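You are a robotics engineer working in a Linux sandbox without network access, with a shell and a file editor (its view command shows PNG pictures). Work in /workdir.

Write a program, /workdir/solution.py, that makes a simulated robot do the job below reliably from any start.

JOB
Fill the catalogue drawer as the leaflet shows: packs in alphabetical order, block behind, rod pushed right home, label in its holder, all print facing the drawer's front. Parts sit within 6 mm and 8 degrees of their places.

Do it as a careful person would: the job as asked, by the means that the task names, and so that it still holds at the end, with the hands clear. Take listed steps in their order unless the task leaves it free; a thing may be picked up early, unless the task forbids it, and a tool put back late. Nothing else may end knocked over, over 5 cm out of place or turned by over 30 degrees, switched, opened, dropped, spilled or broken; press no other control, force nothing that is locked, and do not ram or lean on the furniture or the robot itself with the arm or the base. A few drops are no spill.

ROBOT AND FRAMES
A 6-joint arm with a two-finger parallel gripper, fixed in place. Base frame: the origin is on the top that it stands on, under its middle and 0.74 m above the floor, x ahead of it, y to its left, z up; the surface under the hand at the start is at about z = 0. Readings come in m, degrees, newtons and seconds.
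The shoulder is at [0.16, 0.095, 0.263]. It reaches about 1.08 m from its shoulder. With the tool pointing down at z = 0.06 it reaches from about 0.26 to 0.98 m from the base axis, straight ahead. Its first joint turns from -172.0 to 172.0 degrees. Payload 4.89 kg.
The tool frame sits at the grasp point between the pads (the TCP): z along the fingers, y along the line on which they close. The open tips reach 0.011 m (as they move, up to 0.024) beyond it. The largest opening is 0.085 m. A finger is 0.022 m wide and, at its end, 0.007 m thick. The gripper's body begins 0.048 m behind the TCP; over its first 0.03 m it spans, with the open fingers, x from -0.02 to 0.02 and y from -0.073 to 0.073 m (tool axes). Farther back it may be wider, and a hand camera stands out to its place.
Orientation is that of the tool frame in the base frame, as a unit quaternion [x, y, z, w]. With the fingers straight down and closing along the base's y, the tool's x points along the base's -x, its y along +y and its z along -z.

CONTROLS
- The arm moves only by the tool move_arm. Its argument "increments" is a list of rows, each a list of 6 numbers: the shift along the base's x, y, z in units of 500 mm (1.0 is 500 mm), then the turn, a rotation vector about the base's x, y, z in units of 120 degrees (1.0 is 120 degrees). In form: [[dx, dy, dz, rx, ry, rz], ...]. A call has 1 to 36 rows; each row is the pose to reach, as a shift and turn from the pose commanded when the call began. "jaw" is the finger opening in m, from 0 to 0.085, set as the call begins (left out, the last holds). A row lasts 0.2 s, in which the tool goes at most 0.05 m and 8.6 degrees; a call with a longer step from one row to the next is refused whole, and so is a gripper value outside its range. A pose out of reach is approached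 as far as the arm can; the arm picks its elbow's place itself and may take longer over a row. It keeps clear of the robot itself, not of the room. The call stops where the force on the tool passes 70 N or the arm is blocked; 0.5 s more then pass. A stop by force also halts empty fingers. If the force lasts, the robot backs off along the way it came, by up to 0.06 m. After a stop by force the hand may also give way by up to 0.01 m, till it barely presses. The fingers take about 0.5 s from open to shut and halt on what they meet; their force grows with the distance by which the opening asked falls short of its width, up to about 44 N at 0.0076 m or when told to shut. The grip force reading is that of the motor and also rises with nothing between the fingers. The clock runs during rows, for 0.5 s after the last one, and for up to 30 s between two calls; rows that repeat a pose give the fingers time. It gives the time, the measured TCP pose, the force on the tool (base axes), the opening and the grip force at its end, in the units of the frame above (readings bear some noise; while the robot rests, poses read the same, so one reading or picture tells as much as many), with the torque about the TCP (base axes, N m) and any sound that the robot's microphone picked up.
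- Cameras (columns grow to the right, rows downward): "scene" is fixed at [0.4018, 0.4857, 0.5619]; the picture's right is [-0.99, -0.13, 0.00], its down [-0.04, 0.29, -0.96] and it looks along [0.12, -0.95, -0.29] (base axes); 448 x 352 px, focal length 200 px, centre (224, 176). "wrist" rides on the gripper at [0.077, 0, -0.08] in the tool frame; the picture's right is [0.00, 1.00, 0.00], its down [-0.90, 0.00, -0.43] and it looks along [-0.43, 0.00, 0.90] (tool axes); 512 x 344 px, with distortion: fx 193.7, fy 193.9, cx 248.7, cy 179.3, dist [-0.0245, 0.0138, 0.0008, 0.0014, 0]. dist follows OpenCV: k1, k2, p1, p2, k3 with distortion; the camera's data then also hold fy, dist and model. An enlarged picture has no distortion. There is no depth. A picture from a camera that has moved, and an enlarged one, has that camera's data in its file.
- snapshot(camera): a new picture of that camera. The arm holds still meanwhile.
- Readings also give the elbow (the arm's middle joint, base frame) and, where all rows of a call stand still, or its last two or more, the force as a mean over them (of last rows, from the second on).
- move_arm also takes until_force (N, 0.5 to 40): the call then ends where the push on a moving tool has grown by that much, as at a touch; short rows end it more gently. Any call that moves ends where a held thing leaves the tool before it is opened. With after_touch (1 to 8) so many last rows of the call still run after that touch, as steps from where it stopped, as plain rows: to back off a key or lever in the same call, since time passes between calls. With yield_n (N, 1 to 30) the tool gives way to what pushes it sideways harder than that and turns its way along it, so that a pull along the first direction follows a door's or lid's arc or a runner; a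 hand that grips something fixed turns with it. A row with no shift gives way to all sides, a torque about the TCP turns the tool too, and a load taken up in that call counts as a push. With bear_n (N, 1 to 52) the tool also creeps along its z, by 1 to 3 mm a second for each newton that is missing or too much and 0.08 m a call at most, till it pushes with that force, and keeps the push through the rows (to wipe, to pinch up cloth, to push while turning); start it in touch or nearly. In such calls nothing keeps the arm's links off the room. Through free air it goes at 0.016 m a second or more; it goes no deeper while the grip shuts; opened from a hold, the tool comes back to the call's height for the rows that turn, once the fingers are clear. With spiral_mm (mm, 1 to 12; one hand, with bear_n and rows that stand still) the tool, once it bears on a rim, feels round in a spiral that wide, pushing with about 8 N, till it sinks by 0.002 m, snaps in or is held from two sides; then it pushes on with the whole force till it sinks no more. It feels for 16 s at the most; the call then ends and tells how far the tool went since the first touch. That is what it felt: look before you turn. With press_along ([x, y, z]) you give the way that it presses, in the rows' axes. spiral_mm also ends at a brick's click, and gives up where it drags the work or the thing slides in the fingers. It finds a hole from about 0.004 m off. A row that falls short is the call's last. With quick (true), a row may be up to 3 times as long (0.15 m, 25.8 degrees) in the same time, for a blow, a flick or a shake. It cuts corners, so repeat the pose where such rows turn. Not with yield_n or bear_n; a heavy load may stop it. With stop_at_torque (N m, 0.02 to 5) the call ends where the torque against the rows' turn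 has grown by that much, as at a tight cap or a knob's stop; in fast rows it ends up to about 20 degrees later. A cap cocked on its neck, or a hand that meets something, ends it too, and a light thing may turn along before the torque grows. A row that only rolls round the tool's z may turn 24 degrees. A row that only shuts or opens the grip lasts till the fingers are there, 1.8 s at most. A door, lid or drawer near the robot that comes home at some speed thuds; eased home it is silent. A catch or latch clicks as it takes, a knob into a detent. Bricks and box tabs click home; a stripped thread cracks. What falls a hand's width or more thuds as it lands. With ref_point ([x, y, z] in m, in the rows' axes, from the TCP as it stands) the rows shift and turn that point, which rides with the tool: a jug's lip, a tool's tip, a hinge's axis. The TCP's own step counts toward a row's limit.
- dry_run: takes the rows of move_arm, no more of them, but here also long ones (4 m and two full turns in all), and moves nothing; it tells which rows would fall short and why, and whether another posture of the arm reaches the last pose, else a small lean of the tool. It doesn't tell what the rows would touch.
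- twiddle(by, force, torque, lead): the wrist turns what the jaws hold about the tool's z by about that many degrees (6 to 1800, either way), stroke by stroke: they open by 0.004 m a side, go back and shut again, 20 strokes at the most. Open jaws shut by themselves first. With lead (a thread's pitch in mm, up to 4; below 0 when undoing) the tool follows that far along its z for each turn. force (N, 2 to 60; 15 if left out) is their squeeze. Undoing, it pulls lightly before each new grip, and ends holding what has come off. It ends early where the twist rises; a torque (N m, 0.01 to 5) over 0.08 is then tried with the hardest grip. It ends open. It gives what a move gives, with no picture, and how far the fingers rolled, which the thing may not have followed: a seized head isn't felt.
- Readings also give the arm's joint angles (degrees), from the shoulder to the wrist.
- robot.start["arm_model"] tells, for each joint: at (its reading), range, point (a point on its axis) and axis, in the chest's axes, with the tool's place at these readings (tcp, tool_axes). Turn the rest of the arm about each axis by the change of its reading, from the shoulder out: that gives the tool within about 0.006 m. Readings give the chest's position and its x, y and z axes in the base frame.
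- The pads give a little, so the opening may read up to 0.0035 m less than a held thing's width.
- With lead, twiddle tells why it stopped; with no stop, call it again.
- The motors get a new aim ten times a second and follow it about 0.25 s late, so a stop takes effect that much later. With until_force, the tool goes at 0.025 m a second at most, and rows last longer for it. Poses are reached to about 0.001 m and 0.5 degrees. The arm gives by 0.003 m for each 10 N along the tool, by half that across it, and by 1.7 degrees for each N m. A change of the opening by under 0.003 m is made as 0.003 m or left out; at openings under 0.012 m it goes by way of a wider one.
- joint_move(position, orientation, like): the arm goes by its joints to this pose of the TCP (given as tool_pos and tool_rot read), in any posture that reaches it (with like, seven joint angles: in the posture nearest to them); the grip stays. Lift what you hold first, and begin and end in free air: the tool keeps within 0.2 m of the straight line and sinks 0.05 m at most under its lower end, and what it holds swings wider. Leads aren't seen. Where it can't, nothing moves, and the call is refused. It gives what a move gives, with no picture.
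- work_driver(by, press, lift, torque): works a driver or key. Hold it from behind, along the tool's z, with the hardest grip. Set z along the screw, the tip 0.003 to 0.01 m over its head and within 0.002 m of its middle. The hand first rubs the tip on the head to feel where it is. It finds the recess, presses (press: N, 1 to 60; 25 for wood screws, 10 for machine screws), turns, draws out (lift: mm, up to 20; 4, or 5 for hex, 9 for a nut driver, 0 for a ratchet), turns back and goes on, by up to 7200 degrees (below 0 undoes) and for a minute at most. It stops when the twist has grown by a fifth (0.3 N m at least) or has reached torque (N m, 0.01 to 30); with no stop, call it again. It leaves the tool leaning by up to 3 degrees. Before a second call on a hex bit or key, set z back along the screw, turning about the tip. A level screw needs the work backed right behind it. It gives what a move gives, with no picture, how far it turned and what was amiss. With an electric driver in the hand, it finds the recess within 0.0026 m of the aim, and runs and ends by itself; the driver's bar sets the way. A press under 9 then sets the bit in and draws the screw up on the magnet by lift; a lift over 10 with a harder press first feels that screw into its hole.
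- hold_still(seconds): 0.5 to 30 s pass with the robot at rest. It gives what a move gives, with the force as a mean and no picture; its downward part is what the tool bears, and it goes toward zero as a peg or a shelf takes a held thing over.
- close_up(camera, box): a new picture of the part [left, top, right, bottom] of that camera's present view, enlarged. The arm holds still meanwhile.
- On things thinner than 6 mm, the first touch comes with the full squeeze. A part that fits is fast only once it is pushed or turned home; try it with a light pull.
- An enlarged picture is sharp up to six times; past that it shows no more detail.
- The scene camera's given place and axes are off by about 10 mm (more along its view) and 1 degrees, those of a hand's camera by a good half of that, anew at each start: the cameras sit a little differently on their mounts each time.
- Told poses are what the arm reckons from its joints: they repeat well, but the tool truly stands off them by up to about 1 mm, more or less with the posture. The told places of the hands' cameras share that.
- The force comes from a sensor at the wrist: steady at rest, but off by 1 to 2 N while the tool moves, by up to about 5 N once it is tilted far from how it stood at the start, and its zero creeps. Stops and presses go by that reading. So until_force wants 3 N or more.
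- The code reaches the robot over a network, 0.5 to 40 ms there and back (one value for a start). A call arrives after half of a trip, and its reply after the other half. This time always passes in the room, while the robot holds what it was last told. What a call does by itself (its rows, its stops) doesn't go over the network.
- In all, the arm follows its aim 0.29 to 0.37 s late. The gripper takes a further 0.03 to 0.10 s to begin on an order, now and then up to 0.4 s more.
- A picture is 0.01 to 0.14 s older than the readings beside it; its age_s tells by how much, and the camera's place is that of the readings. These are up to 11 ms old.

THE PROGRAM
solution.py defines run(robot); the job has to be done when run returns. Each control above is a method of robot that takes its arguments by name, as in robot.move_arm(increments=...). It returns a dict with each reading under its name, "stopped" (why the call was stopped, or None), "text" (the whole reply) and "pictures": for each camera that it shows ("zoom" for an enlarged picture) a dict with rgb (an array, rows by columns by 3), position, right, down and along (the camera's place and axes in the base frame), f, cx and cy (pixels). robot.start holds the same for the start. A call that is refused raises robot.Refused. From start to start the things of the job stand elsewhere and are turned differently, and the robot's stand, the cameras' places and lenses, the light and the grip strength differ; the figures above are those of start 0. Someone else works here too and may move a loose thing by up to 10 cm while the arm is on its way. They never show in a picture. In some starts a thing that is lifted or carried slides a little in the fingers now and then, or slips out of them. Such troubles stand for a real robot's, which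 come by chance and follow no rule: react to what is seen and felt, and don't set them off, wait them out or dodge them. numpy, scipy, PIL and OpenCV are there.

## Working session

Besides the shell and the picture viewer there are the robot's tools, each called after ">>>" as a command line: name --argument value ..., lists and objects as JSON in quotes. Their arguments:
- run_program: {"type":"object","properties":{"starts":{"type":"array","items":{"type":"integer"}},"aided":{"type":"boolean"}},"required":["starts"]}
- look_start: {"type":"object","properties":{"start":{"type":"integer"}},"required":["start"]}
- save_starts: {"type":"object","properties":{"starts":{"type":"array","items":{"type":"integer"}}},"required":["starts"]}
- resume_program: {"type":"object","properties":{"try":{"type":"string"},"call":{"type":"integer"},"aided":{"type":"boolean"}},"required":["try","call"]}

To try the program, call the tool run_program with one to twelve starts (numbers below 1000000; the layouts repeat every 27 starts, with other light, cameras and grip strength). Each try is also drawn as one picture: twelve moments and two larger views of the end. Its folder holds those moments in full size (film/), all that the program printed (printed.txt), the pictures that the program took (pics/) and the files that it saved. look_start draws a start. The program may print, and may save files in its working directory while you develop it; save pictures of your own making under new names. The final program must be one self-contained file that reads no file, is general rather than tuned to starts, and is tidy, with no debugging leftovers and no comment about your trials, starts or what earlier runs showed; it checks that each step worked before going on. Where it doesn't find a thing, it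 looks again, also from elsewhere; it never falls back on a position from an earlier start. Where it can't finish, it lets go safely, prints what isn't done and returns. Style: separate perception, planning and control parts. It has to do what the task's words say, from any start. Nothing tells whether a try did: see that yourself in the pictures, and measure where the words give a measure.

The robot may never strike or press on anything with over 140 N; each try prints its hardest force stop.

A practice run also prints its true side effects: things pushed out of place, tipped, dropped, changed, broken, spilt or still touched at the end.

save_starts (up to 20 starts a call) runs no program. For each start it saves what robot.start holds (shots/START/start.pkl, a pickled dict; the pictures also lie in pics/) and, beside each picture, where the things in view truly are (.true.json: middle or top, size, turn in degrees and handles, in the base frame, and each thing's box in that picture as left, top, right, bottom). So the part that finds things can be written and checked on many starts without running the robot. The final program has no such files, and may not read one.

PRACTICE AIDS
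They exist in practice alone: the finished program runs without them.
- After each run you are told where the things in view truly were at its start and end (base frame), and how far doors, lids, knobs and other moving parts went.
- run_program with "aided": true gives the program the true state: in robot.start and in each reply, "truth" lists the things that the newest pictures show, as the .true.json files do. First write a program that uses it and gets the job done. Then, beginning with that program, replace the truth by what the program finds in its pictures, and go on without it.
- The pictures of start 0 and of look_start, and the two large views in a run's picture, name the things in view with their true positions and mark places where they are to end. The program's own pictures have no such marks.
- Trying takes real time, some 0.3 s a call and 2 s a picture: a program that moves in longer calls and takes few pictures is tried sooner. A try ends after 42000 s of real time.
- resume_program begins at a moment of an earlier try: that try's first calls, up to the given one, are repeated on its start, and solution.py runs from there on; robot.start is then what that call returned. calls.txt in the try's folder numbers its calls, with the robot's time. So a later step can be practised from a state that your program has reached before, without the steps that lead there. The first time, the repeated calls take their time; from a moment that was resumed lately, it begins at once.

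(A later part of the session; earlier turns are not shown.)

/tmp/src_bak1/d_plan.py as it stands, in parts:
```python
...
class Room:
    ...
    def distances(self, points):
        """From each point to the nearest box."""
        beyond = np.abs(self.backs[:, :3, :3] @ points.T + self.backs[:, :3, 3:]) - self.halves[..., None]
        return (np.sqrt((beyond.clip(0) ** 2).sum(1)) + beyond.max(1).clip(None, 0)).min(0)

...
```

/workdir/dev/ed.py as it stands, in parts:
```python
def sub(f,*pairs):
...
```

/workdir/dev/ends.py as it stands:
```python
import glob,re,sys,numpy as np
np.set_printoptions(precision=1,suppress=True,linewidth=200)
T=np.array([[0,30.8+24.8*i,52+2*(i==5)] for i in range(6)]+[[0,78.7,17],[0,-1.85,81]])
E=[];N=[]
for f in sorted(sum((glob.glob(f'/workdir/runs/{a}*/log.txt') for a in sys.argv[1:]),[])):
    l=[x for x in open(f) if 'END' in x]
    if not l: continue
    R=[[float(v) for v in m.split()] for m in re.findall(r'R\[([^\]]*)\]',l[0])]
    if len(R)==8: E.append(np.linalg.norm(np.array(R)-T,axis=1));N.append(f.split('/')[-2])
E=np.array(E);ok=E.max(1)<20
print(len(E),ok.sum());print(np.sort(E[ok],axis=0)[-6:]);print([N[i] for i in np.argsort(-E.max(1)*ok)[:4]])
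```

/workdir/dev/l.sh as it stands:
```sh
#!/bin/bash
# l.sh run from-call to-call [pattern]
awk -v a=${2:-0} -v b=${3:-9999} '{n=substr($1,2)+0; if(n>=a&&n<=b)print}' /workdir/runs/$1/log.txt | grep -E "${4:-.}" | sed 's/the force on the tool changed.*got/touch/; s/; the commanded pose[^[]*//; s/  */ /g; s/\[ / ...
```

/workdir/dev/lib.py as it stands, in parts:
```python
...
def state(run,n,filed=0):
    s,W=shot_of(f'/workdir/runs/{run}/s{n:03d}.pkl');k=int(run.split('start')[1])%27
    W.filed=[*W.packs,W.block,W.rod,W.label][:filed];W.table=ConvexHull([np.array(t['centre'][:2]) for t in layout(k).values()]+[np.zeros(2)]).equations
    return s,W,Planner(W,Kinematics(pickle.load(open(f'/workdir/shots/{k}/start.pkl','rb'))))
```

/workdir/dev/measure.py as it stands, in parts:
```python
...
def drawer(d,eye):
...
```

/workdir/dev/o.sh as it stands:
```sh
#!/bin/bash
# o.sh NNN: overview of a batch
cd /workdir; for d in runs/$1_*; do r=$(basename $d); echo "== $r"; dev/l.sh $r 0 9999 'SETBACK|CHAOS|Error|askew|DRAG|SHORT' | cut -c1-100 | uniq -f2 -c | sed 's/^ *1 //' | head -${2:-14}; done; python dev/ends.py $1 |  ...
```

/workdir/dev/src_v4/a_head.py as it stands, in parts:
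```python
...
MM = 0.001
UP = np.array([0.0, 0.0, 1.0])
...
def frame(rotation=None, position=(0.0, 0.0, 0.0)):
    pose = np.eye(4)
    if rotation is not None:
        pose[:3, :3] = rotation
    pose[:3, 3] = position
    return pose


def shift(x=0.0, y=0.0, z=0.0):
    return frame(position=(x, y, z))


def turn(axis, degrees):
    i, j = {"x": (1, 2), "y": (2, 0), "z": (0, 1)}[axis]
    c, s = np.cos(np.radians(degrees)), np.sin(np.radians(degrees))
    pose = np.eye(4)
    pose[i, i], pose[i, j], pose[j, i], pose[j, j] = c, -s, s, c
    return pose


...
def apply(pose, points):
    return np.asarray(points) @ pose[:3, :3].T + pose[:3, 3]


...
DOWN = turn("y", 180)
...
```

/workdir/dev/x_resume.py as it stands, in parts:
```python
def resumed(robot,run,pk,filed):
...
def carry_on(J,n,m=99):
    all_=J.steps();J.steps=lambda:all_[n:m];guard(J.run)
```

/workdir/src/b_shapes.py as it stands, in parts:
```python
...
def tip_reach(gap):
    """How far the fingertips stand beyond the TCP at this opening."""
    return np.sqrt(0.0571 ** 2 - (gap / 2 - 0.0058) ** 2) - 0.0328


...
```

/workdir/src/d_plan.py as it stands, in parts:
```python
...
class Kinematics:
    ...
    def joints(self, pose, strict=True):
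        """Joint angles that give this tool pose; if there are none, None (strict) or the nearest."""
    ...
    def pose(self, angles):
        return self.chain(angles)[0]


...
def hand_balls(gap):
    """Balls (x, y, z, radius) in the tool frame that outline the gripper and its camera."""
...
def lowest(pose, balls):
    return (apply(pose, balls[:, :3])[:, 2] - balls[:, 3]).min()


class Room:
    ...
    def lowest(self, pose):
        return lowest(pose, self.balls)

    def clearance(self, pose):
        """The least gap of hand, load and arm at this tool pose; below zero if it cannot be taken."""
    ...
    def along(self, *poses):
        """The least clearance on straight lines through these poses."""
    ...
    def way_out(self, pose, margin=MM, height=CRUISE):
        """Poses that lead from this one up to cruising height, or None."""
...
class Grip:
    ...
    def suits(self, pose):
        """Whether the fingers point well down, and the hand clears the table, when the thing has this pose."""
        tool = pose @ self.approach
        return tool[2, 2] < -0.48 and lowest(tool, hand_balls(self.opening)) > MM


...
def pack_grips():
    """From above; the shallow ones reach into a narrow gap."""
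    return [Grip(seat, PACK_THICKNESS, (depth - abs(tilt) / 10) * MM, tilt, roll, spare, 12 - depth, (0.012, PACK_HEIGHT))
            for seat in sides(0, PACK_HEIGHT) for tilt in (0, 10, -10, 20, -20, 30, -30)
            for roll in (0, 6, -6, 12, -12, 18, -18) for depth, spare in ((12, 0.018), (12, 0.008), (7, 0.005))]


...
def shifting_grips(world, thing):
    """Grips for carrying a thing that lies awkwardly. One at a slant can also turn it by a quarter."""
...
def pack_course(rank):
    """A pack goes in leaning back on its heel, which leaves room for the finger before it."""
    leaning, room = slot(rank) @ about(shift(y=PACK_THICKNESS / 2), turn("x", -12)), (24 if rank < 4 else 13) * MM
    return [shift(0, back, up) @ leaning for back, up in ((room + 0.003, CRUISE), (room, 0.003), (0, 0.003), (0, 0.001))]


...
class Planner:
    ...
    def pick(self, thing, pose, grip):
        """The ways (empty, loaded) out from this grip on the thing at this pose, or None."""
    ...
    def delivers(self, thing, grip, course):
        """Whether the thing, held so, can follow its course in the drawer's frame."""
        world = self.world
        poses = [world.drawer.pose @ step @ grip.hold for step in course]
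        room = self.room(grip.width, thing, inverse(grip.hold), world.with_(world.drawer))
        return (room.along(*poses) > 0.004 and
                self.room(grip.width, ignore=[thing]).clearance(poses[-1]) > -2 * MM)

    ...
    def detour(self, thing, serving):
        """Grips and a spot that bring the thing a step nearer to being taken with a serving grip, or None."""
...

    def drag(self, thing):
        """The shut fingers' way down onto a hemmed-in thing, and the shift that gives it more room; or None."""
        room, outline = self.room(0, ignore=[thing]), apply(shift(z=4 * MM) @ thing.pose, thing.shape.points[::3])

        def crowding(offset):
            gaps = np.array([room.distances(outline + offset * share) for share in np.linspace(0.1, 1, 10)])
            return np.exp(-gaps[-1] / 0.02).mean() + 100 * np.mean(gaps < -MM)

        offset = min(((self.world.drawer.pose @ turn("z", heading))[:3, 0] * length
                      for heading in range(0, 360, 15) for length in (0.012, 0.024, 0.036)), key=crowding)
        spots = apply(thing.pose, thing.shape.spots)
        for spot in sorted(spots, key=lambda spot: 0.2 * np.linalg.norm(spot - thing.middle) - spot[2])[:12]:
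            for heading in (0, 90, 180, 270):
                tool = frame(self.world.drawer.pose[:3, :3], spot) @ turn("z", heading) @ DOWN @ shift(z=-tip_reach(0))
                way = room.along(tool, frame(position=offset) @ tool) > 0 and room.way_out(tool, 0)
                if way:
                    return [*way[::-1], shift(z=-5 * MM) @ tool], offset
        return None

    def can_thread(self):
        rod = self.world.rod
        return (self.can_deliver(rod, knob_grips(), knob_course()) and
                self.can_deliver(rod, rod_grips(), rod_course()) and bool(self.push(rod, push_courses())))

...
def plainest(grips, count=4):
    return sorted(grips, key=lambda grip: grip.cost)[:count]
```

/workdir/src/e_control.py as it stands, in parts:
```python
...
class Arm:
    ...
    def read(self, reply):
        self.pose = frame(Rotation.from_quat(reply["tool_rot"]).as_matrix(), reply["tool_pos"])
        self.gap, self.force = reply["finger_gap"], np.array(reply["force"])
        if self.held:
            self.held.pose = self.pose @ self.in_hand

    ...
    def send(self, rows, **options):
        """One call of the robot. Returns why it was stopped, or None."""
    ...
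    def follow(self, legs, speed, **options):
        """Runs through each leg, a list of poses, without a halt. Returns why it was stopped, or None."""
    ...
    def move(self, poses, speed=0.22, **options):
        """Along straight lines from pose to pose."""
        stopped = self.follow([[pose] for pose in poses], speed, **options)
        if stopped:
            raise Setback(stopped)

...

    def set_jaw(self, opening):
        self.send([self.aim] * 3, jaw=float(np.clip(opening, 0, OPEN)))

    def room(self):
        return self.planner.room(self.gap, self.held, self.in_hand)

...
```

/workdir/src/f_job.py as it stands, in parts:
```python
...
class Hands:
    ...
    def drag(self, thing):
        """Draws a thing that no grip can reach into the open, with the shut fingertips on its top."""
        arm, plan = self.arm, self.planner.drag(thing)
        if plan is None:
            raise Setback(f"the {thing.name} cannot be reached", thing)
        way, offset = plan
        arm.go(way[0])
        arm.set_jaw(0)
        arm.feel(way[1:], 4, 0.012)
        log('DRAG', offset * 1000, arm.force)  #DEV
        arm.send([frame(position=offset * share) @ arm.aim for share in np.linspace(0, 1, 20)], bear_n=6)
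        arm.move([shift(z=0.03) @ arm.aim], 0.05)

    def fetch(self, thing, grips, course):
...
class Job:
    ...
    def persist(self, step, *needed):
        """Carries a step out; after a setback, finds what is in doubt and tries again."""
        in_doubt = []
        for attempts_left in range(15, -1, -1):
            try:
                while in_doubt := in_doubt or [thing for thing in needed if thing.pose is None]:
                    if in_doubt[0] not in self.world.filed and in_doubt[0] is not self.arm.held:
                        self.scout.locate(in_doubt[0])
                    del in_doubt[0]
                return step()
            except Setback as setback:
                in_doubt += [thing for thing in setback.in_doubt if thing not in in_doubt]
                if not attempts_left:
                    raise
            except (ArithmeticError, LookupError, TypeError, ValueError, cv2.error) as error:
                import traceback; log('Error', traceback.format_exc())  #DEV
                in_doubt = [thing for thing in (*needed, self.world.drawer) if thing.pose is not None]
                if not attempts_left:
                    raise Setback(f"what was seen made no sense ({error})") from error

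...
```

>>> run_program --starts '[199,207,208,209,210,211,212,213]' --aided true

```text
start 199: the program ran to its end; ended at 719 s after 407 calls; force stops 0; side effects: none; picture: runs/076_start199/film.png
truly, at the start (base frame, m): oak catalogue drawer middle [0.218, 0.546, 0.048], turned 54.0 degrees; red card pack middle [0.363, 0.322, 0.046], turned -34.0 degrees; yellow card pack middle [0.056, 0.863, 0.046], turned -71.0 degrees; green card pack middle [0.343, 0.743, 0.046], turned -57.0 degrees; blue card pack middle [0.045, 0.695, 0.046], turned -82.0 degrees; purple card pack middle [0.207, 0.952, 0.046], turned 156.0 degrees; follower block middle [0.149, 0.782, 0.048], turned -115.0 degrees; brass card rod middle [0.135, 0.22, 0.02], turned 7.0 degrees; drawer label middle [0.394, 0.226, 0.022], turned -110.0 degrees; catalogue leaflet middle [0.518, 0.605, 0.133], turned -88.0 degrees; slotted label stand middle [0.394, 0.226, 0.007], turned -110.0 degrees
truly, at the end (base frame, m): oak catalogue drawer middle [0.216, 0.547, 0.048], turned 40.0 degrees; red card pack middle [0.246, 0.512, 0.052], turned 40.0 degrees; yellow card pack middle [0.231, 0.532, 0.052], turned 40.0 degrees; green card pack middle [0.214, 0.55, 0.052], turned 40.0 degrees; blue card pack middle [0.198, 0.568, 0.052], turned 40.0 degrees; purple card pack middle [0.182, 0.586, 0.052], turned 40.0 degrees; follower block middle [0.166, 0.604, 0.054], turned -140.0 degrees; brass card rod middle [0.215, 0.548, 0.017], turned 40.0 degrees; drawer label middle [0.267, 0.486, 0.081], turned 40.0 degrees; catalogue leaflet middle [0.518, 0.605, 0.133], turned -88.0 degrees; slotted label stand middle [0.394, 0.226, 0.007], turned -110.0 degrees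; rod rest middle [0.134, 0.22, 0.012], turned -83.0 degrees
The drawer is filled.

start 207: the program ran to its end; ended at 710 s after 407 calls; force stops 0; side effects: none; picture: runs/076_start207/film.png
truly, at the start (base frame, m): oak catalogue drawer middle [0.251, 0.446, 0.048], turned -24.0 degrees; red card pack middle [0.433, 0.291, 0.046], turned 86.0 degrees; yellow card pack middle [0.091, 0.767, 0.046], turned -94.0 degrees; green card pack middle [0.378, 0.703, 0.046], turned -106.0 degrees; blue card pack middle [0.192, 0.661, 0.046], turned -85.0 degrees; purple card pack middle [0.374, 0.92, 0.046], turned -91.0 degrees; follower block middle [0.266, 0.666, 0.048], turned -74.0 degrees; brass card rod middle [0.166, 0.217, 0.02], turned -37.0 degrees; drawer label middle [0.405, 0.102, 0.022], turned -113.0 degrees; catalogue leaflet middle [0.585, 0.592, 0.133], turned -96.0 degrees; slotted label stand middle [0.405, 0.102, 0.007], turned -113.0 degrees
truly, at the end (base frame, m): oak catalogue drawer middle [0.25, 0.446, 0.048], turned -24.0 degrees; red card pack middle [0.231, 0.405, 0.052], turned -24.0 degrees; yellow card pack middle [0.242, 0.427, 0.052], turned -24.0 degrees; green card pack middle [0.252, 0.449, 0.052], turned -24.0 degrees; blue card pack middle [0.262, 0.471, 0.052], turned -24.0 degrees; purple card pack middle [0.272, 0.493, 0.052], turned -24.0 degrees; follower block middle [0.281, 0.516, 0.054], turned -24.0 degrees; brass card rod middle [0.251, 0.447, 0.017], turned -24.0 degrees; drawer label middle [0.218, 0.373, 0.081], turned -24.0 degrees; rod rest middle [0.166, 0.217, 0.012], turned -127.0 degrees; slotted label stand middle [0.405, 0.102, 0.007], turned -113.0 degrees
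The drawer is filled.

start 208: the program ran to its end; ended at 534 s after 337 calls; force stops 0; side effects: none; picture: runs/076_start208/film.png
truly, at the start (base frame, m): oak catalogue drawer middle [0.553, -0.212, 0.048], turned -25.0 degrees; red card pack middle [0.304, -0.304, 0.046], turned 177.0 degrees; yellow card pack middle [0.913, -0.105, 0.046], turned 163.0 degrees; green card pack middle [0.758, -0.42, 0.046], turned -48.0 degrees; blue card pack middle [0.816, -0.228, 0.046], turned 169.0 degrees; purple card pack middle [0.906, -0.444, 0.046], turned 12.0 degrees; follower block middle [0.786, -0.307, 0.048], turned -180.0 degrees; brass card rod middle [0.275, -0.077, 0.02], turned -53.0 degrees; drawer label middle [0.188, -0.38, 0.022], turned -165.0 degrees; rod rest middle [0.274, -0.078, 0.012], turned -143.0 degrees
truly, at the end (base frame, m): oak catalogue drawer middle [0.553, -0.212, 0.048], turned -25.0 degrees; red card pack middle [0.533, -0.254, 0.052], turned -25.0 degrees; yellow card pack middle [0.544, -0.233, 0.052], turned -25.0 degrees; green card pack middle [0.553, -0.21, 0.052], turned -25.0 degrees; blue card pack middle [0.564, -0.187, 0.052], turned -25.0 degrees; purple card pack middle [0.885, -0.512, 0.012], turned 11.0 degrees; follower block middle [0.786, -0.307, 0.048], turned -180.0 degrees; brass card rod middle [0.275, -0.077, 0.02], turned -53.0 degrees; drawer label middle [0.188, -0.38, 0.022], turned -165.0 degrees; catalogue leaflet middle [0.458, -0.575, 0.133], turned -174.0 degrees
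Gave up because the purple pack cannot be reached. Not done: filing the purple pack, filing the block, starting the rod, threading the rod, pushing the rod home, closing up the packs, fitting the label, putting the drawer back, the last check.

start 209: the program ran to its end; ended at 673 s after 381 calls; force stops 0; side effects: none; picture: runs/076_start209/film.png
truly, at the start (base frame, m): oak catalogue drawer middle [0.482, -0.339, 0.048], turned -137.0 degrees; red card pack middle [0.263, -0.457, 0.046], turned 176.0 degrees; yellow card pack middle [0.866, -0.099, 0.046], turned 4.0 degrees; green card pack middle [0.794, -0.431, 0.046], turned 177.0 degrees; blue card pack middle [0.757, -0.231, 0.046], turned -141.0 degrees; purple card pack middle [0.959, -0.327, 0.046], turned 72.0 degrees; follower block middle [0.782, -0.326, 0.048], turned 173.0 degrees; brass card rod middle [0.248, -0.146, 0.02], turned -104.0 degrees; drawer label middle [0.173, -0.288, 0.022], turned -175.0 degrees; catalogue leaflet middle [0.468, -0.618, 0.133], turned 176.0 degrees
truly, at the end (base frame, m): oak catalogue drawer middle [0.487, -0.346, 0.048], turned -149.0 degrees; red card pack middle [0.462, -0.307, 0.052], turned -149.0 degrees; yellow card pack middle [0.474, -0.328, 0.052], turned -149.0 degrees; green card pack middle [0.487, -0.349, 0.052], turned -149.0 degrees; blue card pack middle [0.5, -0.37, 0.052], turned -149.0 degrees; purple card pack middle [0.515, -0.393, 0.052], turned -149.0 degrees; follower block middle [0.527, -0.414, 0.054], turned -149.0 degrees; brass card rod middle [0.487, -0.347, 0.017], turned -149.0 degrees; drawer label middle [0.446, -0.278, 0.081], turned -150.0 degrees; rod rest middle [0.248, -0.145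, 0.012], turned 166.0 degrees; slotted label stand middle [0.173, -0.288, 0.007], turned -175.0 degrees; catalogue leaflet middle [0.468, -0.618, 0.133], turned 176.0 degrees
The drawer is filled.

start 210: the program ran to its end; ended at 788 s after 440 calls; force stops 0; side effects: none; picture: runs/076_start210/film.png
truly, at the start (base frame, m): oak catalogue drawer middle [0.559, -0.244, 0.048], turned -32.0 degrees; red card pack middle [0.232, -0.483, 0.046], turned -168.0 degrees; yellow card pack middle [0.863, -0.209, 0.046], turned -154.0 degrees; green card pack middle [0.789, -0.383, 0.046], turned 176.0 degrees; blue card pack middle [0.737, -0.131, 0.046], turned -58.0 degrees; purple card pack middle [0.929, -0.386, 0.046], turned 154.0 degrees; follower block middle [0.801, -0.297, 0.048], turned 178.0 degrees; brass card rod middle [0.236, -0.271, 0.005], turned -115.0 degrees; drawer label middle [0.157, -0.4, 0.022], turned -177.0 degrees
truly, at the end (base frame, m): oak catalogue drawer middle [0.56, -0.241, 0.048], turned -32.0 degrees; red card pack middle [0.535, -0.28, 0.052], turned -32.0 degrees; yellow card pack middle [0.548, -0.259, 0.052], turned -32.0 degrees; green card pack middle [0.561, -0.239, 0.052], turned -32.0 degrees; blue card pack middle [0.574, -0.219, 0.052], turned -32.0 degrees; purple card pack middle [0.59, -0.195, 0.052], turned -32.0 degrees; follower block middle [0.602, -0.174, 0.054], turned 148.0 degrees; brass card rod middle [0.561, -0.24, 0.017], turned -32.0 degrees; drawer label middle [0.518, -0.309, 0.081], turned -31.0 degrees; catalogue leaflet middle [0.586, -0.585, 0.133], turned -172.0 degrees; rod rest middle [0.25, -0.18, 0.012], turned 180.0 degrees; slotted label stand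 middle [0.157, -0.4, 0.007], turned -177.0 degrees
The drawer is filled.

start 211: the program ran to its end; ended at 711 s after 402 calls; force stops 0; side effects: none; picture: runs/076_start211/film.png
truly, at the start (base frame, m): oak catalogue drawer middle [0.533, -0.251, 0.048], turned -101.0 degrees; red card pack middle [0.282, -0.506, 0.046], turned 106.0 degrees; yellow card pack middle [0.906, -0.178, 0.046], turned -140.0 degrees; green card pack middle [0.81, -0.372, 0.046], turned 166.0 degrees; blue card pack middle [0.738, -0.135, 0.046], turned -1.0 degrees; purple card pack middle [0.98, -0.369, 0.046], turned 19.0 degrees; follower block middle [0.689, -0.436, 0.048], turned 1.0 degrees; brass card rod middle [0.306, -0.312, 0.02], turned -78.0 degrees; drawer label middle [0.112, -0.301, 0.022], turned 176.0 degrees; rod rest middle [0.306, -0.312, 0.012], turned -168.0 degrees
truly, at the end (base frame, m): oak catalogue drawer middle [0.534, -0.251, 0.048], turned -101.0 degrees; red card pack middle [0.489, -0.244, 0.052], turned -101.0 degrees; yellow card pack middle [0.513, -0.248, 0.052], turned -101.0 degrees; green card pack middle [0.536, -0.252, 0.052], turned -101.0 degrees; blue card pack middle [0.562, -0.256, 0.052], turned -101.0 degrees; purple card pack middle [0.586, -0.262, 0.052], turned -101.0 degrees; follower block middle [0.61, -0.265, 0.054], turned -101.0 degrees; brass card rod middle [0.535, -0.251, 0.017], turned -101.0 degrees; drawer label middle [0.456, -0.236, 0.081], turned -101.0 degrees; rod rest middle [0.305, -0.312, 0.012], turned -167.0 degrees; slotted label stand middle [0.112, -0.301, 0.007], turned 176.0 degrees; catalogue leaflet middle [0.542, -0.602, 0.133], turned -179.0 degrees
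The drawer is filled.

start 212: the program ran to its end; ended at 689 s after 386 calls; force stops 0; side effects: none; picture: runs/076_start212/film.png
truly, at the start (base frame, m): oak catalogue drawer middle [0.271, 0.243, 0.048], turned -8.0 degrees; red card pack middle [0.459, -0.042, 0.046], turned -167.0 degrees; yellow card pack middle [0.153, 0.657, 0.046], turned -81.0 degrees; green card pack middle [0.431, 0.454, 0.046], turned -86.0 degrees; blue card pack middle [0.232, 0.491, 0.046], turned -89.0 degrees; purple card pack middle [0.318, 0.645, 0.046], turned -79.0 degrees; follower block middle [0.358, 0.444, 0.048], turned -61.0 degrees; brass card rod middle [0.261, -0.025, 0.02], turned -9.0 degrees; catalogue leaflet middle [0.579, 0.316, 0.133], turned -93.0 degrees
truly, at the end (base frame, m): oak catalogue drawer middle [0.269, 0.242, 0.048], turned -7.0 degrees; red card pack middle [0.265, 0.197, 0.052], turned -7.0 degrees; yellow card pack middle [0.267, 0.221, 0.052], turned -7.0 degrees; green card pack middle [0.27, 0.245, 0.052], turned -7.0 degrees; blue card pack middle [0.274, 0.269, 0.052], turned -7.0 degrees; purple card pack middle [0.276, 0.295, 0.052], turned -7.0 degrees; follower block middle [0.278, 0.319, 0.054], turned 173.0 degrees; brass card rod middle [0.269, 0.243, 0.017], turned -7.0 degrees; drawer label middle [0.26, 0.163, 0.081], turned -7.0 degrees; rod rest middle [0.26, -0.026, 0.012], turned -99.0 degrees; slotted label stand middle [0.268, -0.191, 0.007], turned -93.0 degrees; catalogue leaflet middle [0.579, 0.316, 0.133], turned -93.0 degrees
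The drawer is filled.

start 213: the program ran to its end; ended at 664 s after 376 calls; force stops 0; side effects: none; picture: runs/076_start213/film.png
truly, at the start (base frame, m): oak catalogue drawer middle [0.223, 0.496, 0.048], turned 118.0 degrees; red card pack middle [0.292, 0.285, 0.046], turned -64.0 degrees; yellow card pack middle [0.125, 0.869, 0.046], turned -57.0 degrees; green card pack middle [0.395, 0.622, 0.046], turned -77.0 degrees; blue card pack middle [0.178, 0.739, 0.046], turned 151.0 degrees; purple card pack middle [0.256, 0.939, 0.046], turned -110.0 degrees; follower block middle [0.287, 0.731, 0.048], turned -71.0 degrees; brass card rod middle [0.041, 0.21, 0.02], turned 35.0 degrees; drawer label middle [0.417, 0.13, 0.022], turned -61.0 degrees; catalogue leaflet middle [0.558, 0.487, 0.133], turned -95.0 degrees; slotted label stand middle [0.417, 0.13, 0.007], turned -61.0 degrees
truly, at the end (base frame, m): oak catalogue drawer middle [0.213, 0.49, 0.048], turned 133.0 degrees; red card pack middle [0.245, 0.522, 0.052], turned 133.0 degrees; yellow card pack middle [0.228, 0.505, 0.052], turned 133.0 degrees; green card pack middle [0.21, 0.489, 0.052], turned 133.0 degrees; blue card pack middle [0.193, 0.472, 0.052], turned 133.0 degrees; purple card pack middle [0.176, 0.456, 0.052], turned 133.0 degrees; follower block middle [0.159, 0.439, 0.054], turned 133.0 degrees; brass card rod middle [0.213, 0.49, 0.016], turned 133.0 degrees; drawer label middle [0.271, 0.544, 0.081], turned 133.0 degrees; catalogue leaflet middle [0.558, 0.487, 0.133], turned -95.0 degrees
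The drawer is filled.
```

```bash
cd /workdir; dev/o.sh 076 8; grep -h calibration runs/076*/log.txt; dev/l.sh 076_start208 150 300 'purple|SETB|STOP|SOUND' | cut -c1-150 | head -24
```

```text
== 076_start199
[332 614] SETBACK the label slipped out of the fingers
== 076_start207
== 076_start208
[147 270] SETBACK the blue pack slipped out of the fingers
[198 358] SETBACK the purple pack slipped out of the fingers
     11 [217 387] SETBACK the purple pack cannot be reached
== 076_start209
== 076_start210
[181 325] SETBACK the purple pack slipped out of the fingers
[361 678] SETBACK the label slipped out of the fingers
== 076_start211
[198 346] SETBACK the block slipped out of the fingers
[223 368] askew at [600. -270. 90.]
== 076_start212
== 076_start213
8 7
 [2.3 2.1 1.5 1.7 2.8 2.8 1.4 0.7]]
['076_start213', '076_start210', '076_start209', '076_start212']
[39 74] calibration [-0.49  4.98  5.71 -0.03 -0.77 -0.14] [0.12 0.23 0.27 0.13]
[38 72] calibration [-7.16  4.67  4.06  0.05 -0.09  0.07] [0.16 0.12 0.29 0.27]
[39 75] calibration [-9.06 -0.18  0.92  0.26  0.51  0.64] [0.21 0.06 0.12 0.19]
[39 76] calibration [  3.18   2.64 -14.17   0.36   0.05   0.06] [0.17 0.21 0.17 0.15]
[38 70] calibration [-1.19  0.66 -6.27  0.14 -0.6   0.36] [0.28 0.24 0.19 0.26]
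[39 76] calibration [ 7.81  3.23  3.65 -0.22 -0.12  0.19] [0.53 0.25 0.23 0.33]
[38 74] calibration [-2.98  0.61  5.72  0.53  0.1  -0.24] [0.25 0.36 0.3  0.2 ]
[38 71] calibration [ -1.63   0.78 -11.99   0.29  -0.45   0.54] [0.21 0.21 0.11 0.22]
[193 346] accept purple pack [0.71 0.63] [905.64 -444.03 45.98] 12.1 T[906. -444. 46.] y12.0 t0
[196 354] gripped purple pack 0.0235 [-1.8 0. 1.9] [0.09 0.05 0.07 -0.07 -0.05 0.1 ]
[198 358] STOP row 12: the held thing left the tool[-0.2, -0.1, -0.8] [0.8648, -0.4532, 0.2096] 0.0
[198 358] SOUND heard: thud
[198 358] SETBACK the purple pack slipped out of the fingers
[208 375] accept purple pack [0.76 0.76 0.73] [884.67 -512.42 12.13] 10.8 [0. 1. -0.] T[885. -512. 12.] y11.0 t90
[217 387] accept3 purple pack [0.67 0.53 0.39] [884.59 -512.12 12.16] 10.9 [-0. 1. 0.] T[885. -512. 12.] y11.0 t90
[217 387] SETBACK the purple pack cannot be reached
[220 390] accept purple pack [0.73 0.41 0.38] [884.63 -512.22 12.24] 10.8 [0. 1. -0.] T[885. -512. 12.] y11.0 t90
[229 401] accept3 purple pack [0.67 0.54 0.4 ] [884.51 -512.28 12.68] 10.8 [-0. 1. 0.01] T[885. -512. 12.] y11.0 t90
[229 401] SETBACK the purple pack cannot be reached
[232 404] accept purple pack [0.75 0.41 0.37] [884.4 -512.33 12.34] 10.8 [0. 1. -0.] T[885. -512. 12.] y11.0 t90
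[241 416] accept3 purple pack [0.68 0.54 0.4 ] [884.64 -512.35 12.37] 10.8 [-0. 1. 0.01] T[885. -512. 12.] y11.0 t90
[241 416] SETBACK the purple pack cannot be reached
[244 419] accept purple pack [0.76 0.41 0.38] [884.87 -512.25 12.43] 10.8 [0. 1. -0.] T[885. -512. 12.] y11.0 t90
[253 431] accept3 purple pack [0.68 0.54 0.41] [884.45 -512.43 12.79] 10.8 [-0. 1. 0.01] T[885. -512. 12.] y11.0 t90
[253 431] SETBACK the purple pack cannot be reached
[256 434] accept purple pack [0.75 0.42 0.39] [884.65 -512.32 12.5 ] 10.8 [0. 1. -0.] T[885. -512. 12.] y11.0 t90
[265 445] accept3 purple pack [0.66 0.53 0.39] [884.72 -512.23 12.09] 10.8 [-0. 1. 0.] T[885. -512. 12.] y11.0 t90
[265 445] SETBACK the purple pack cannot be reached
[268 448] accept purple pack [0.74 0.41 0.37] [884.47 -512.44 12.6 ] 10.8 [0. 1. 0.] T[885. -512. 12.] y11.0 t90
[277 460] accept3 purple pack [0.67 0.53 0.39] [884.57 -512.28 12.13] 10.8 [-0. 1. 0.01] T[885. -512. 12.] y11.0 t90
[277 460] SETBACK the purple pack cannot be reached
[280 463] accept purple pack [0.76 0.42 0.39] [884.59 -512.5 12.67] 10.8 [0. 1. 0.] T[885. -512. 12.] y11.0 t90
```

View /workdir/runs/076_start208/film.png

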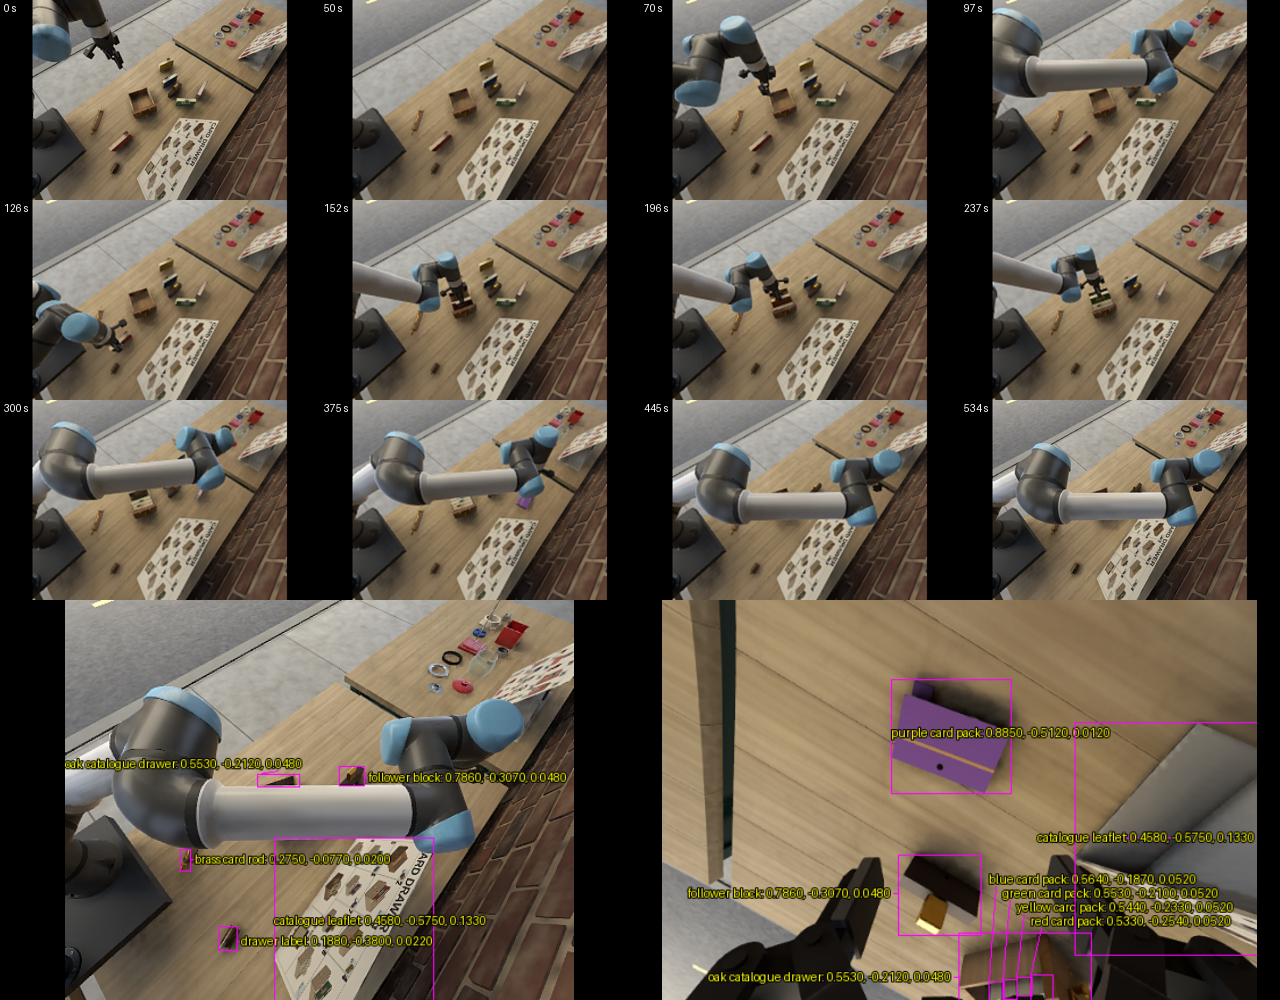

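```bash
cd /workdir && cat > /tmp/t.py <<'E'
exec(open('/workdir/dev/lib.py').read())
s,W,P=state('076_start208',220,4)
th=W.packs[4];K=P.kinematics
print(K.shoulder,K.upper,K.fore,K.offset,K.wrist,K.hand,np.linalg.norm((th.middle-K.shoulder)[:2]),K.low,K.high)
G=[g for g in shifting_grips(W,th) if g.suits(th.pose)]
print(len(G))
for g in G:
    t=th.pose@g.approach;j=K.joints(t)
    if j is not None: print(t[:3,3],t[:3,2],t[:3,0],j,round(P.room(g.opening).clearance(t)*1000,1),bool(P.pick(th,th.pose,g)))
E
python /tmp/t.py
```

```text
[0.06 0.   0.26] 0.4250095697388089 0.3920225622778319 0.13405055 0.09997287 0.24202734999999992 0.9709529881813055 [-168.  -93.   14.  -64.   20. -173.] [120. 110. 162. 271. 160. 173.]
38
[ 0.88 -0.51  0.02] [ 0.34  0.06 -0.94] [-0.92 -0.18 -0.34] [-43.78  79.66  26.29 117.87  73.82 -52.87] -40.8 False
[ 0.88 -0.51  0.02] [ 0.56  0.11 -0.82] [-0.8  -0.15 -0.57] [-47.01  75.59  42.11 138.17  60.96 -52.44] -62.5 False
[ 0.87 -0.51  0.02] [ 0.69  0.13 -0.71] [-0.69 -0.13 -0.71] [-49.    76.39  46.91 150.01  52.33 -50.52] -82.4 False
[ 0.88 -0.51  0.02] [ 0.34  0.06 -0.94] [0.92 0.18 0.34] [-43.78  79.66  26.29 117.87  73.82 127.13] -40.8 False
[ 0.88 -0.51  0.02] [ 0.56  0.11 -0.82] [0.8  0.15 0.57] [-47.01  75.59  42.11 138.17  60.96 127.56] -62.5 False
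[ 0.87 -0.51  0.02] [ 0.69  0.13 -0.71] [0.69 0.13 0.71] [-49.    76.39  46.91 150.01  52.33 129.48] -82.4 False
[ 0.86 -0.51  0.02] [ 0.34  0.06 -0.94] [-0.92 -0.18 -0.34] [-44.84  76.02  33.89 121.53  73.6  -53.95] -39.3 False
[ 0.86 -0.51  0.02] [ 0.56  0.11 -0.82] [-0.8  -0.15 -0.57] [-48.16  73.23  47.14 140.23  60.57 -53.68] -60.3 False
[ 0.85 -0.51  0.02] [ 0.69  0.13 -0.71] [-0.69 -0.13 -0.71] [-50.21  74.29  51.44 151.6   51.8  -51.89] -79.8 False
[ 0.86 -0.51  0.02] [ 0.34  0.06 -0.94] [0.92 0.18 0.34] [-44.84  76.02  33.89 121.53  73.6  126.05] -39.3 False
[ 0.86 -0.51  0.02] [ 0.56  0.11 -0.82] [0.8  0.15 0.57] [-48.16  73.23  47.14 140.23  60.57 126.32] -60.3 False
[ 0.85 -0.51  0.02] [ 0.69  0.13 -0.71] [0.69 0.13 0.71] [-50.21  74.29  51.44 151.6   51.8  128.11] -79.8 False
[ 0.85 -0.51  0.02] [ 0.83  0.16 -0.53] [0.52 0.1  0.85] [-52.47  78.89  51.85 166.5   40.77 133.57] -113.5 False
[ 0.9  -0.5   0.02] [ 0.34  0.06 -0.94] [-0.92 -0.18 -0.34] [-42.75  85.    15.14 112.34  74.03 -51.82] -42.3 False
[ 0.9  -0.5   0.02] [ 0.34  0.06 -0.94] [0.92 0.18 0.34] [-42.75  85.    15.14 112.34  74.03 128.18] -42.3 False
[ 0.84 -0.51  0.02] [ 0.34  0.06 -0.94] [-0.92 -0.18 -0.34] [-45.94  73.1   40.02 124.41  73.38 -55.07] -37.7 False
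[ 0.84 -0.51  0.02] [ 0.56  0.11 -0.82] [-0.8  -0.15 -0.57] [-49.35  71.12  51.62 141.96  60.17 -54.97] -58.1 False
[ 0.83 -0.51  0.02] [ 0.69  0.13 -0.71] [-0.69 -0.13 -0.71] [-51.45  72.39  55.54 152.91  51.27 -53.33] -77.1 False
[ 0.84 -0.51  0.02] [ 0.34  0.06 -0.94] [0.92 0.18 0.34] [-45.94  73.1   40.02 124.41  73.38 124.93] -37.7 False
[ 0.84 -0.51  0.02] [ 0.56  0.11 -0.82] [0.8  0.15 0.57] [-49.35  71.12  51.62 141.96  60.17 125.03] -58.1 False
[ 0.83 -0.51  0.02] [ 0.69  0.13 -0.71] [0.69 0.13 0.71] [-51.45  72.39  55.54 152.91  51.27 126.67] -77.1 False
[ 0.83 -0.51  0.02] [ 0.83  0.16 -0.53] [0.52 0.1  0.85] [-53.77  77.06  55.93 167.5   40.02 131.92] -110.0 False
```

```bash
cd /workdir && python - <<'E'
exec(open('/workdir/dev/ed.py').read())
sub('src/d_plan.py',(("    def drag(self, thing):","    def can_thread"),'''    def drag(self, thing):
        """The shut fingers' way down onto a thing that is hemmed in or far off, and the shift that helps; or None."""
        room, outline = self.room(0, ignore=[thing]), apply(shift(z=4 * MM) @ thing.pose, thing.shape.points[::3])

        def awkwardness(offset):
            gaps = np.array([room.distances(outline + offset * share) for share in np.linspace(0.1, 1, 10)])
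            remoteness = max(np.linalg.norm(thing.middle + offset - self.world.drawer.middle), 0.25)
            return np.exp(-gaps[-1] / 0.02).mean() + 100 * np.mean(gaps < -MM) + remoteness

        offset = min((turn("z", heading)[:3, 0] * length
                      for heading in range(0, 360, 5) for length in (0.012, 0.024, 0.04, 0.06)), key=awkwardness)
        spots = apply(thing.pose, thing.shape.spots)
        spots = sorted(spots, key=lambda spot: 0.2 * np.linalg.norm(spot - thing.middle) - spot[2])[:12]
        for lean, spot in itertools.product((0, 15, 30, 45), spots):
            for side, heading in itertools.product(range(0, 360, 30 if lean else 360), range(0, 360, 45)):
                tool = turn("z", side) @ turn("y", lean) @ turn("z", heading) @ DOWN @ shift(z=-tip_reach(0))
                tool = shift(*spot - lowest(tool, hand_balls(0)) * UP) @ tool
                way = room.along(tool, frame(position=offset) @ tool) > 0 and room.way_out(tool, 0)
                if way:
                    return [*way[::-1], shift(z=-5 * MM) @ tool], offset
        return None

'''))
E
cat > /tmp/t.py <<'E'
exec(open('/workdir/dev/lib.py').read())
s,W,P=state('076_start208',220,4)
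th=W.packs[4];K=P.kinematics;t=time.time()
way,off=P.drag(th);print(off,way[-1],time.time()-t,P.room(0,ignore=[th]).clearance(way[-2]))
th.pose=frame(position=off)@th.pose
serves=functools.cache(lambda g:P.delivers(th,g,pack_course(4)))
print(P.detour(th,list(filter(serves,plainest(pack_grips(),12)))),time.time()-t)
E
python /tmp/t.py; cat dev/x_resume.py; cat > /tmp/x.py <<'E'
def run(robot):
    J=resumed(robot,'076_start208',220,4);carry_on(J,7,8)
E
dev/rb.sh
```

```text
[-0.04  0.04  0.  ] [[-0.   -1.   -0.    0.86]
 [-0.97  0.   -0.26 -0.51]
 [ 0.26  0.   -0.97  0.05]
 [ 0.    0.    0.    1.  ]] 0.32841968536376953 0.037001635085479004
([<__main__.Grip object at 0x7f717731a9d0>, <__main__.Grip object at 0x7f717731ad50>, <__main__.Grip object at 0x7f717731b750>, <__main__.Grip object at 0x7f717731b850>, <__main__.Grip object at 0x7f71773245d0>, <__main__.Grip object at 0x7f71773246d0>], array([[ 0.65,  0.  , -0.76,  0.88],
       [-0.76,  0.  , -0.65, -0.44],
       [ 0.  ,  1.  ,  0.  ,  0.01],
       [ 0.  ,  0.  ,  0.  ,  1.  ]])) 1.9964358806610107
def resumed(robot,run,pk,filed):
    import glob
    robot=Spy(robot);k=int(run.split('start')[1])
    d=pickle.load(open(f'/workdir/runs/{run}/s{pk:03d}.pkl','rb'))
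    first=next(x for x in (pickle.load(open(f,'rb')) for f in sorted(glob.glob(f'/workdir/runs/*_start{k}/s00[2-9].pkl'))) if x['pic'].get('dist') is not None)
    robot.start={**pickle.load(open(f'/workdir/shots/{k%27}/start.pkl','rb')),**robot.start,'pictures':{'wrist':first['pic']}}
    J=Job(robot);J.scout.lens.mounts=[inverse(first['tool'])@Lens.told_pose(first['pic'])];J.scout.lens.offset=d['offset'];J.scout.lens.table_tone=d['tone'];W=J.world
    for t in W.things: t.pose=d['poses'][t.name]
    W.filed=[*W.packs,W.block,W.rod,W.label][:filed]
    e=next(x for x in (pickle.load(open(f,'rb')) for f in sorted(glob.glob(f'/workdir/runs/*_start{k}/s03*.pkl'))[::-1]))
    W.table=ConvexHull([apply(e['poses'][t.name],t.shape.middle)[:2] for t in W.things if e['poses'][t.name] is not None]).equations
    return J
def carry_on(J,n,m=99):
    all_=J.steps();J.steps=lambda:all_[n:m];guard(J.run)
```

>>> resume_program --try "076_start208" --call 217 --aided true

```text
start 208: the program ran to its end; ended at 774 s after 128 calls; force stops 0; side effects: none; picture: runs/077_start208/film.png
truly, at the start (base frame, m): oak catalogue drawer middle [0.553, -0.212, 0.048], turned -25.0 degrees; red card pack middle [0.304, -0.304, 0.046], turned 177.0 degrees; yellow card pack middle [0.913, -0.105, 0.046], turned 163.0 degrees; green card pack middle [0.758, -0.42, 0.046], turned -48.0 degrees; blue card pack middle [0.816, -0.228, 0.046], turned 169.0 degrees; purple card pack middle [0.906, -0.444, 0.046], turned 12.0 degrees; follower block middle [0.786, -0.307, 0.048], turned -180.0 degrees; brass card rod middle [0.275, -0.077, 0.02], turned -53.0 degrees; drawer label middle [0.188, -0.38, 0.022], turned -165.0 degrees; rod rest middle [0.274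, -0.078, 0.012], turned -143.0 degrees
truly, at the end (base frame, m): oak catalogue drawer middle [0.553, -0.212, 0.048], turned -25.0 degrees; red card pack middle [0.533, -0.254, 0.052], turned -25.0 degrees; yellow card pack middle [0.544, -0.233, 0.052], turned -25.0 degrees; green card pack middle [0.553, -0.21, 0.052], turned -25.0 degrees; blue card pack middle [0.564, -0.187, 0.052], turned -25.0 degrees; purple card pack middle [0.829, -0.431, 0.012], turned 0.0 degrees; follower block middle [0.786, -0.307, 0.048], turned -180.0 degrees; brass card rod middle [0.275, -0.077, 0.02], turned -53.0 degrees; drawer label middle [0.188, -0.38, 0.022], turned -165.0 degrees; catalogue leaflet middle [0.458, -0.575, 0.133], turned -174.0 degrees
Gave up because the arm fell short. Not done: filing the purple pack.
```

```bash
cd /workdir && dev/l.sh 077_start208 0 300 | cut -c1-150 | head -50
```

```text
[0 0] STEP (4,) cpu 0
[5 403] STOP row 31: touch [-0.2, -0.3, 1.3] [0.8604, -0.5077, 0.0497] 0.0
[5 403] DRAG [-42.43 42.43 0. ] [-0.2 -0.3 1.3]
[7 409] SHORT 0.0059 0.5 [-37.11 65.03 46.93 121.83 101.75 -128.04] [-37.1, 65.3, 0.0, 47.1, 121.8, 101.7, -128.1] clock: 409.2|tool_pos: [0.8181, -0.
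[7 409] SETBACK the arm fell short
[13 426] DRAG [-42.43 42.43 0. ] [-0.9 -0.4 -0.1]
[15 433] SHORT 0.0071 0.7 [-37.28 67.51 45.6 122.97 102.17 -128.25] [-37.3, 67.7, 0.0, 45.8, 122.7, 102.0, -128.3] clock: 433.0|tool_pos: [0.8178, -0.
[15 433] SETBACK the arm fell short
[21 451] DRAG [-42.43 42.43 0. ] [-0.2 -0.7 0.3]
[23 457] SHORT 0.0073 0.7 [-37.42 67.48 45.59 122.88 101.68 -128.27] [-37.4, 67.8, 0.0, 45.7, 122.6, 101.6, -128.3] clock: 457.2|tool_pos: [0.8182, -0
[23 457] SETBACK the arm fell short
[29 475] DRAG [-42.43 42.43 0. ] [-0.2 -0.5 0. ]
[31 481] SHORT 0.0075 0.7 [-37.27 67.51 45.58 122.95 102.17 -128.24] [-37.3, 67.8, 0.0, 45.8, 122.7, 102.1, -128.2] clock: 481.4|tool_pos: [0.8181, -0
[31 481] SETBACK the arm fell short
[37 499] DRAG [-42.43 42.43 0. ] [-0.4 0.2 -0.1]
[39 506] SHORT 0.0071 0.7 [-37.44 67.37 45.83 123.14 101.58 -128.29] [-37.4, 67.8, 0.0, 45.6, 122.7, 101.6, -128.3] clock: 505.5|tool_pos: [0.8187, -0
[39 506] SETBACK the arm fell short
[45 523] DRAG [-42.43 42.43 0. ] [0. -0.3 -0.2]
[47 530] SHORT 0.0073 0.5 [-37.25 67.43 45.8 123.18 102.3 -128.24] [-37.2, 67.7, 0.0, 46.2, 123.3, 102.3, -128.2] clock: 529.7|tool_pos: [0.8179, -0.4
[47 530] SETBACK the arm fell short
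[53 547] DRAG [-42.43 42.43 0. ] [-0.8 -0.1 0.3]
[55 554] SHORT 0.007 0.8 [-37.4 67.43 45.66 122.89 101.68 -128.24] [-37.4, 67.8, 0.0, 45.6, 122.5, 101.7, -128.2] clock: 553.9|tool_pos: [0.8183, -0.4
[55 554] SETBACK the arm fell short
[61 572] DRAG [-42.43 42.43 0. ] [0. -0.7 -0.4]
[63 578] SHORT 0.007 0.7 [-37.41 67.34 45.92 123.24 101.65 -128.84] [-37.4, 67.7, 0.0, 45.9, 122.8, 101.6, -128.8] clock: 578.0|tool_pos: [0.8184, -0.
[63 578] SETBACK the arm fell short
[69 596] DRAG [-42.43 42.43 0. ] [0.1 -0.5 0.3]
[71 602] SHORT 0.0069 0.8 [-37.25 67.37 46.03 123.56 102.34 -128.11] [-37.2, 67.7, 0.0, 46.0, 123.2, 102.3, -128.2] clock: 602.2|tool_pos: [0.818, -0.
[71 602] SETBACK the arm fell short
[77 620] DRAG [-42.43 42.43 0. ] [-0.4 -0.3 -0.1]
[79 626] SHORT 0.0071 0.7 [-37.33 67.48 45.59 122.84 101.82 -128.1 ] [-37.3, 67.8, 0.0, 45.8, 122.7, 101.7, -128.1] clock: 626.3|tool_pos: [0.8184, -0
[79 626] SETBACK the arm fell short
[85 644] DRAG [-42.43 42.43 0. ] [-0.7 -0.2 -0.1]
[87 650] SHORT 0.0075 0.7 [-37.42 67.44 45.71 123.06 101.82 -128.2 ] [-37.4, 67.7, 0.0, 45.9, 122.8, 101.7, -128.2] clock: 650.4|tool_pos: [0.8177, -0
[87 650] SETBACK the arm fell short
[93 668] DRAG [-42.43 42.43 0. ] [-0.4 0. -0.2]
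[95 675] SHORT 0.0063 0.5 [-37.35 67.18 46.4 123.74 101.82 -128.65] [-37.3, 67.6, 0.0, 46.3, 123.5, 101.8, -128.6] clock: 674.6|tool_pos: [0.8186, -0.
[95 675] SETBACK the arm fell short
[101 692] DRAG [-42.43 42.43 0. ] [-0.2 -0.3 0.3]
[103 699] SHORT 0.0071 0.7 [-37.29 67.48 45.61 122.83 102.15 -128.25] [-37.3, 67.8, 0.0, 45.6, 122.4, 102.1, -128.3] clock: 698.7|tool_pos: [0.818, -0
[103 699] SETBACK the arm fell short
[109 716] DRAG [-42.43 42.43 0. ] [-0.4 0.3 -0.2]
[111 723] SHORT 0.0078 0.7 [-37.29 67.53 45.53 122.92 102.17 -128.26] [-37.3, 67.8, 0.0, 45.8, 122.8, 102.1, -128.2] clock: 722.9|tool_pos: [0.8182, -
[111 723] SETBACK the arm fell short
[117 740] DRAG [-42.43 42.43 0. ] [-0.3 0.1 0. ]
[119 747] SHORT 0.0073 0.6 [-37.42 67.49 45.52 122.82 101.68 -128.26] [-37.4, 67.8, 0.0, 45.8, 122.7, 101.6, -128.3] clock: 747.0|tool_pos: [0.8183, -
[119 747] SETBACK the arm fell short
[125 765] DRAG [-42.43 42.43 0. ] [-0.1 0.2 0. ]
[127 771] SHORT 0.0073 0.6 [-37.31 67.42 45.83 123.22 102.08 -128.12] [-37.3, 67.7, 0.0, 46.0, 123.1, 102.0, -128.2] clock: 771.2|tool_pos: [0.8179, -
[127 771] SETBACK the arm fell short
```

```bash
cd /workdir && python - <<'E'
exec(open('/workdir/dev/ed.py').read())
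sub('src/f_job.py',("""        arm.send([frame(position=offset * share) @ arm.aim for share in np.linspace(0, 1, 20)], bear_n=6)
        arm.move([shift(z=0.03) @ arm.aim], 0.05)
""","""        arm.stroke(offset)
"""),("for thing in setback.in_doubt if thing not in in_doubt]","for thing in setback.in_doubt or needed if thing not in in_doubt]"))
sub('src/e_control.py',("""    def set_jaw(self""",'''    def stroke(self, offset):
        """Bears down, goes this way and lifts off."""
        rows = [frame(position=offset * share) @ self.aim for share in np.linspace(0, 1, 20)]
        self.send(rows, bear_n=6, press_along=[0, 0, -1])
        self.follow([[shift(z=0.04) @ self.aim]], 0.05)
        self.aim = self.pose

    def set_jaw(self'''))
E
dev/rb.sh
```

```text
(no output)
```

>>> resume_program --try "076_start208" --call 217 --aided true

```text
start 208: the program ran to its end; ended at 765 s after 211 calls; force stops 0; side effects: none; picture: runs/078_start208/film.png
truly, at the start (base frame, m): oak catalogue drawer middle [0.553, -0.212, 0.048], turned -25.0 degrees; red card pack middle [0.304, -0.304, 0.046], turned 177.0 degrees; yellow card pack middle [0.913, -0.105, 0.046], turned 163.0 degrees; green card pack middle [0.758, -0.42, 0.046], turned -48.0 degrees; blue card pack middle [0.816, -0.228, 0.046], turned 169.0 degrees; purple card pack middle [0.906, -0.444, 0.046], turned 12.0 degrees; follower block middle [0.786, -0.307, 0.048], turned -180.0 degrees; brass card rod middle [0.275, -0.077, 0.02], turned -53.0 degrees; drawer label middle [0.188, -0.38, 0.022], turned -165.0 degrees; rod rest middle [0.274, -0.078, 0.012], turned -143.0 degrees
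truly, at the end (base frame, m): oak catalogue drawer middle [0.553, -0.212, 0.048], turned -25.0 degrees; red card pack middle [0.533, -0.254, 0.052], turned -25.0 degrees; yellow card pack middle [0.544, -0.233, 0.052], turned -25.0 degrees; green card pack middle [0.553, -0.21, 0.052], turned -25.0 degrees; blue card pack middle [0.564, -0.188, 0.052], turned -25.0 degrees; purple card pack middle [0.573, -0.164, 0.052], turned -25.0 degrees; follower block middle [0.786, -0.307, 0.048], turned -180.0 degrees; brass card rod middle [0.275, -0.077, 0.02], turned -53.0 degrees; drawer label middle [0.188, -0.38, 0.022], turned -165.0 degrees; rod rest middle [0.274, -0.078, 0.012], turned -143.0 degrees
The drawer is filled.
```

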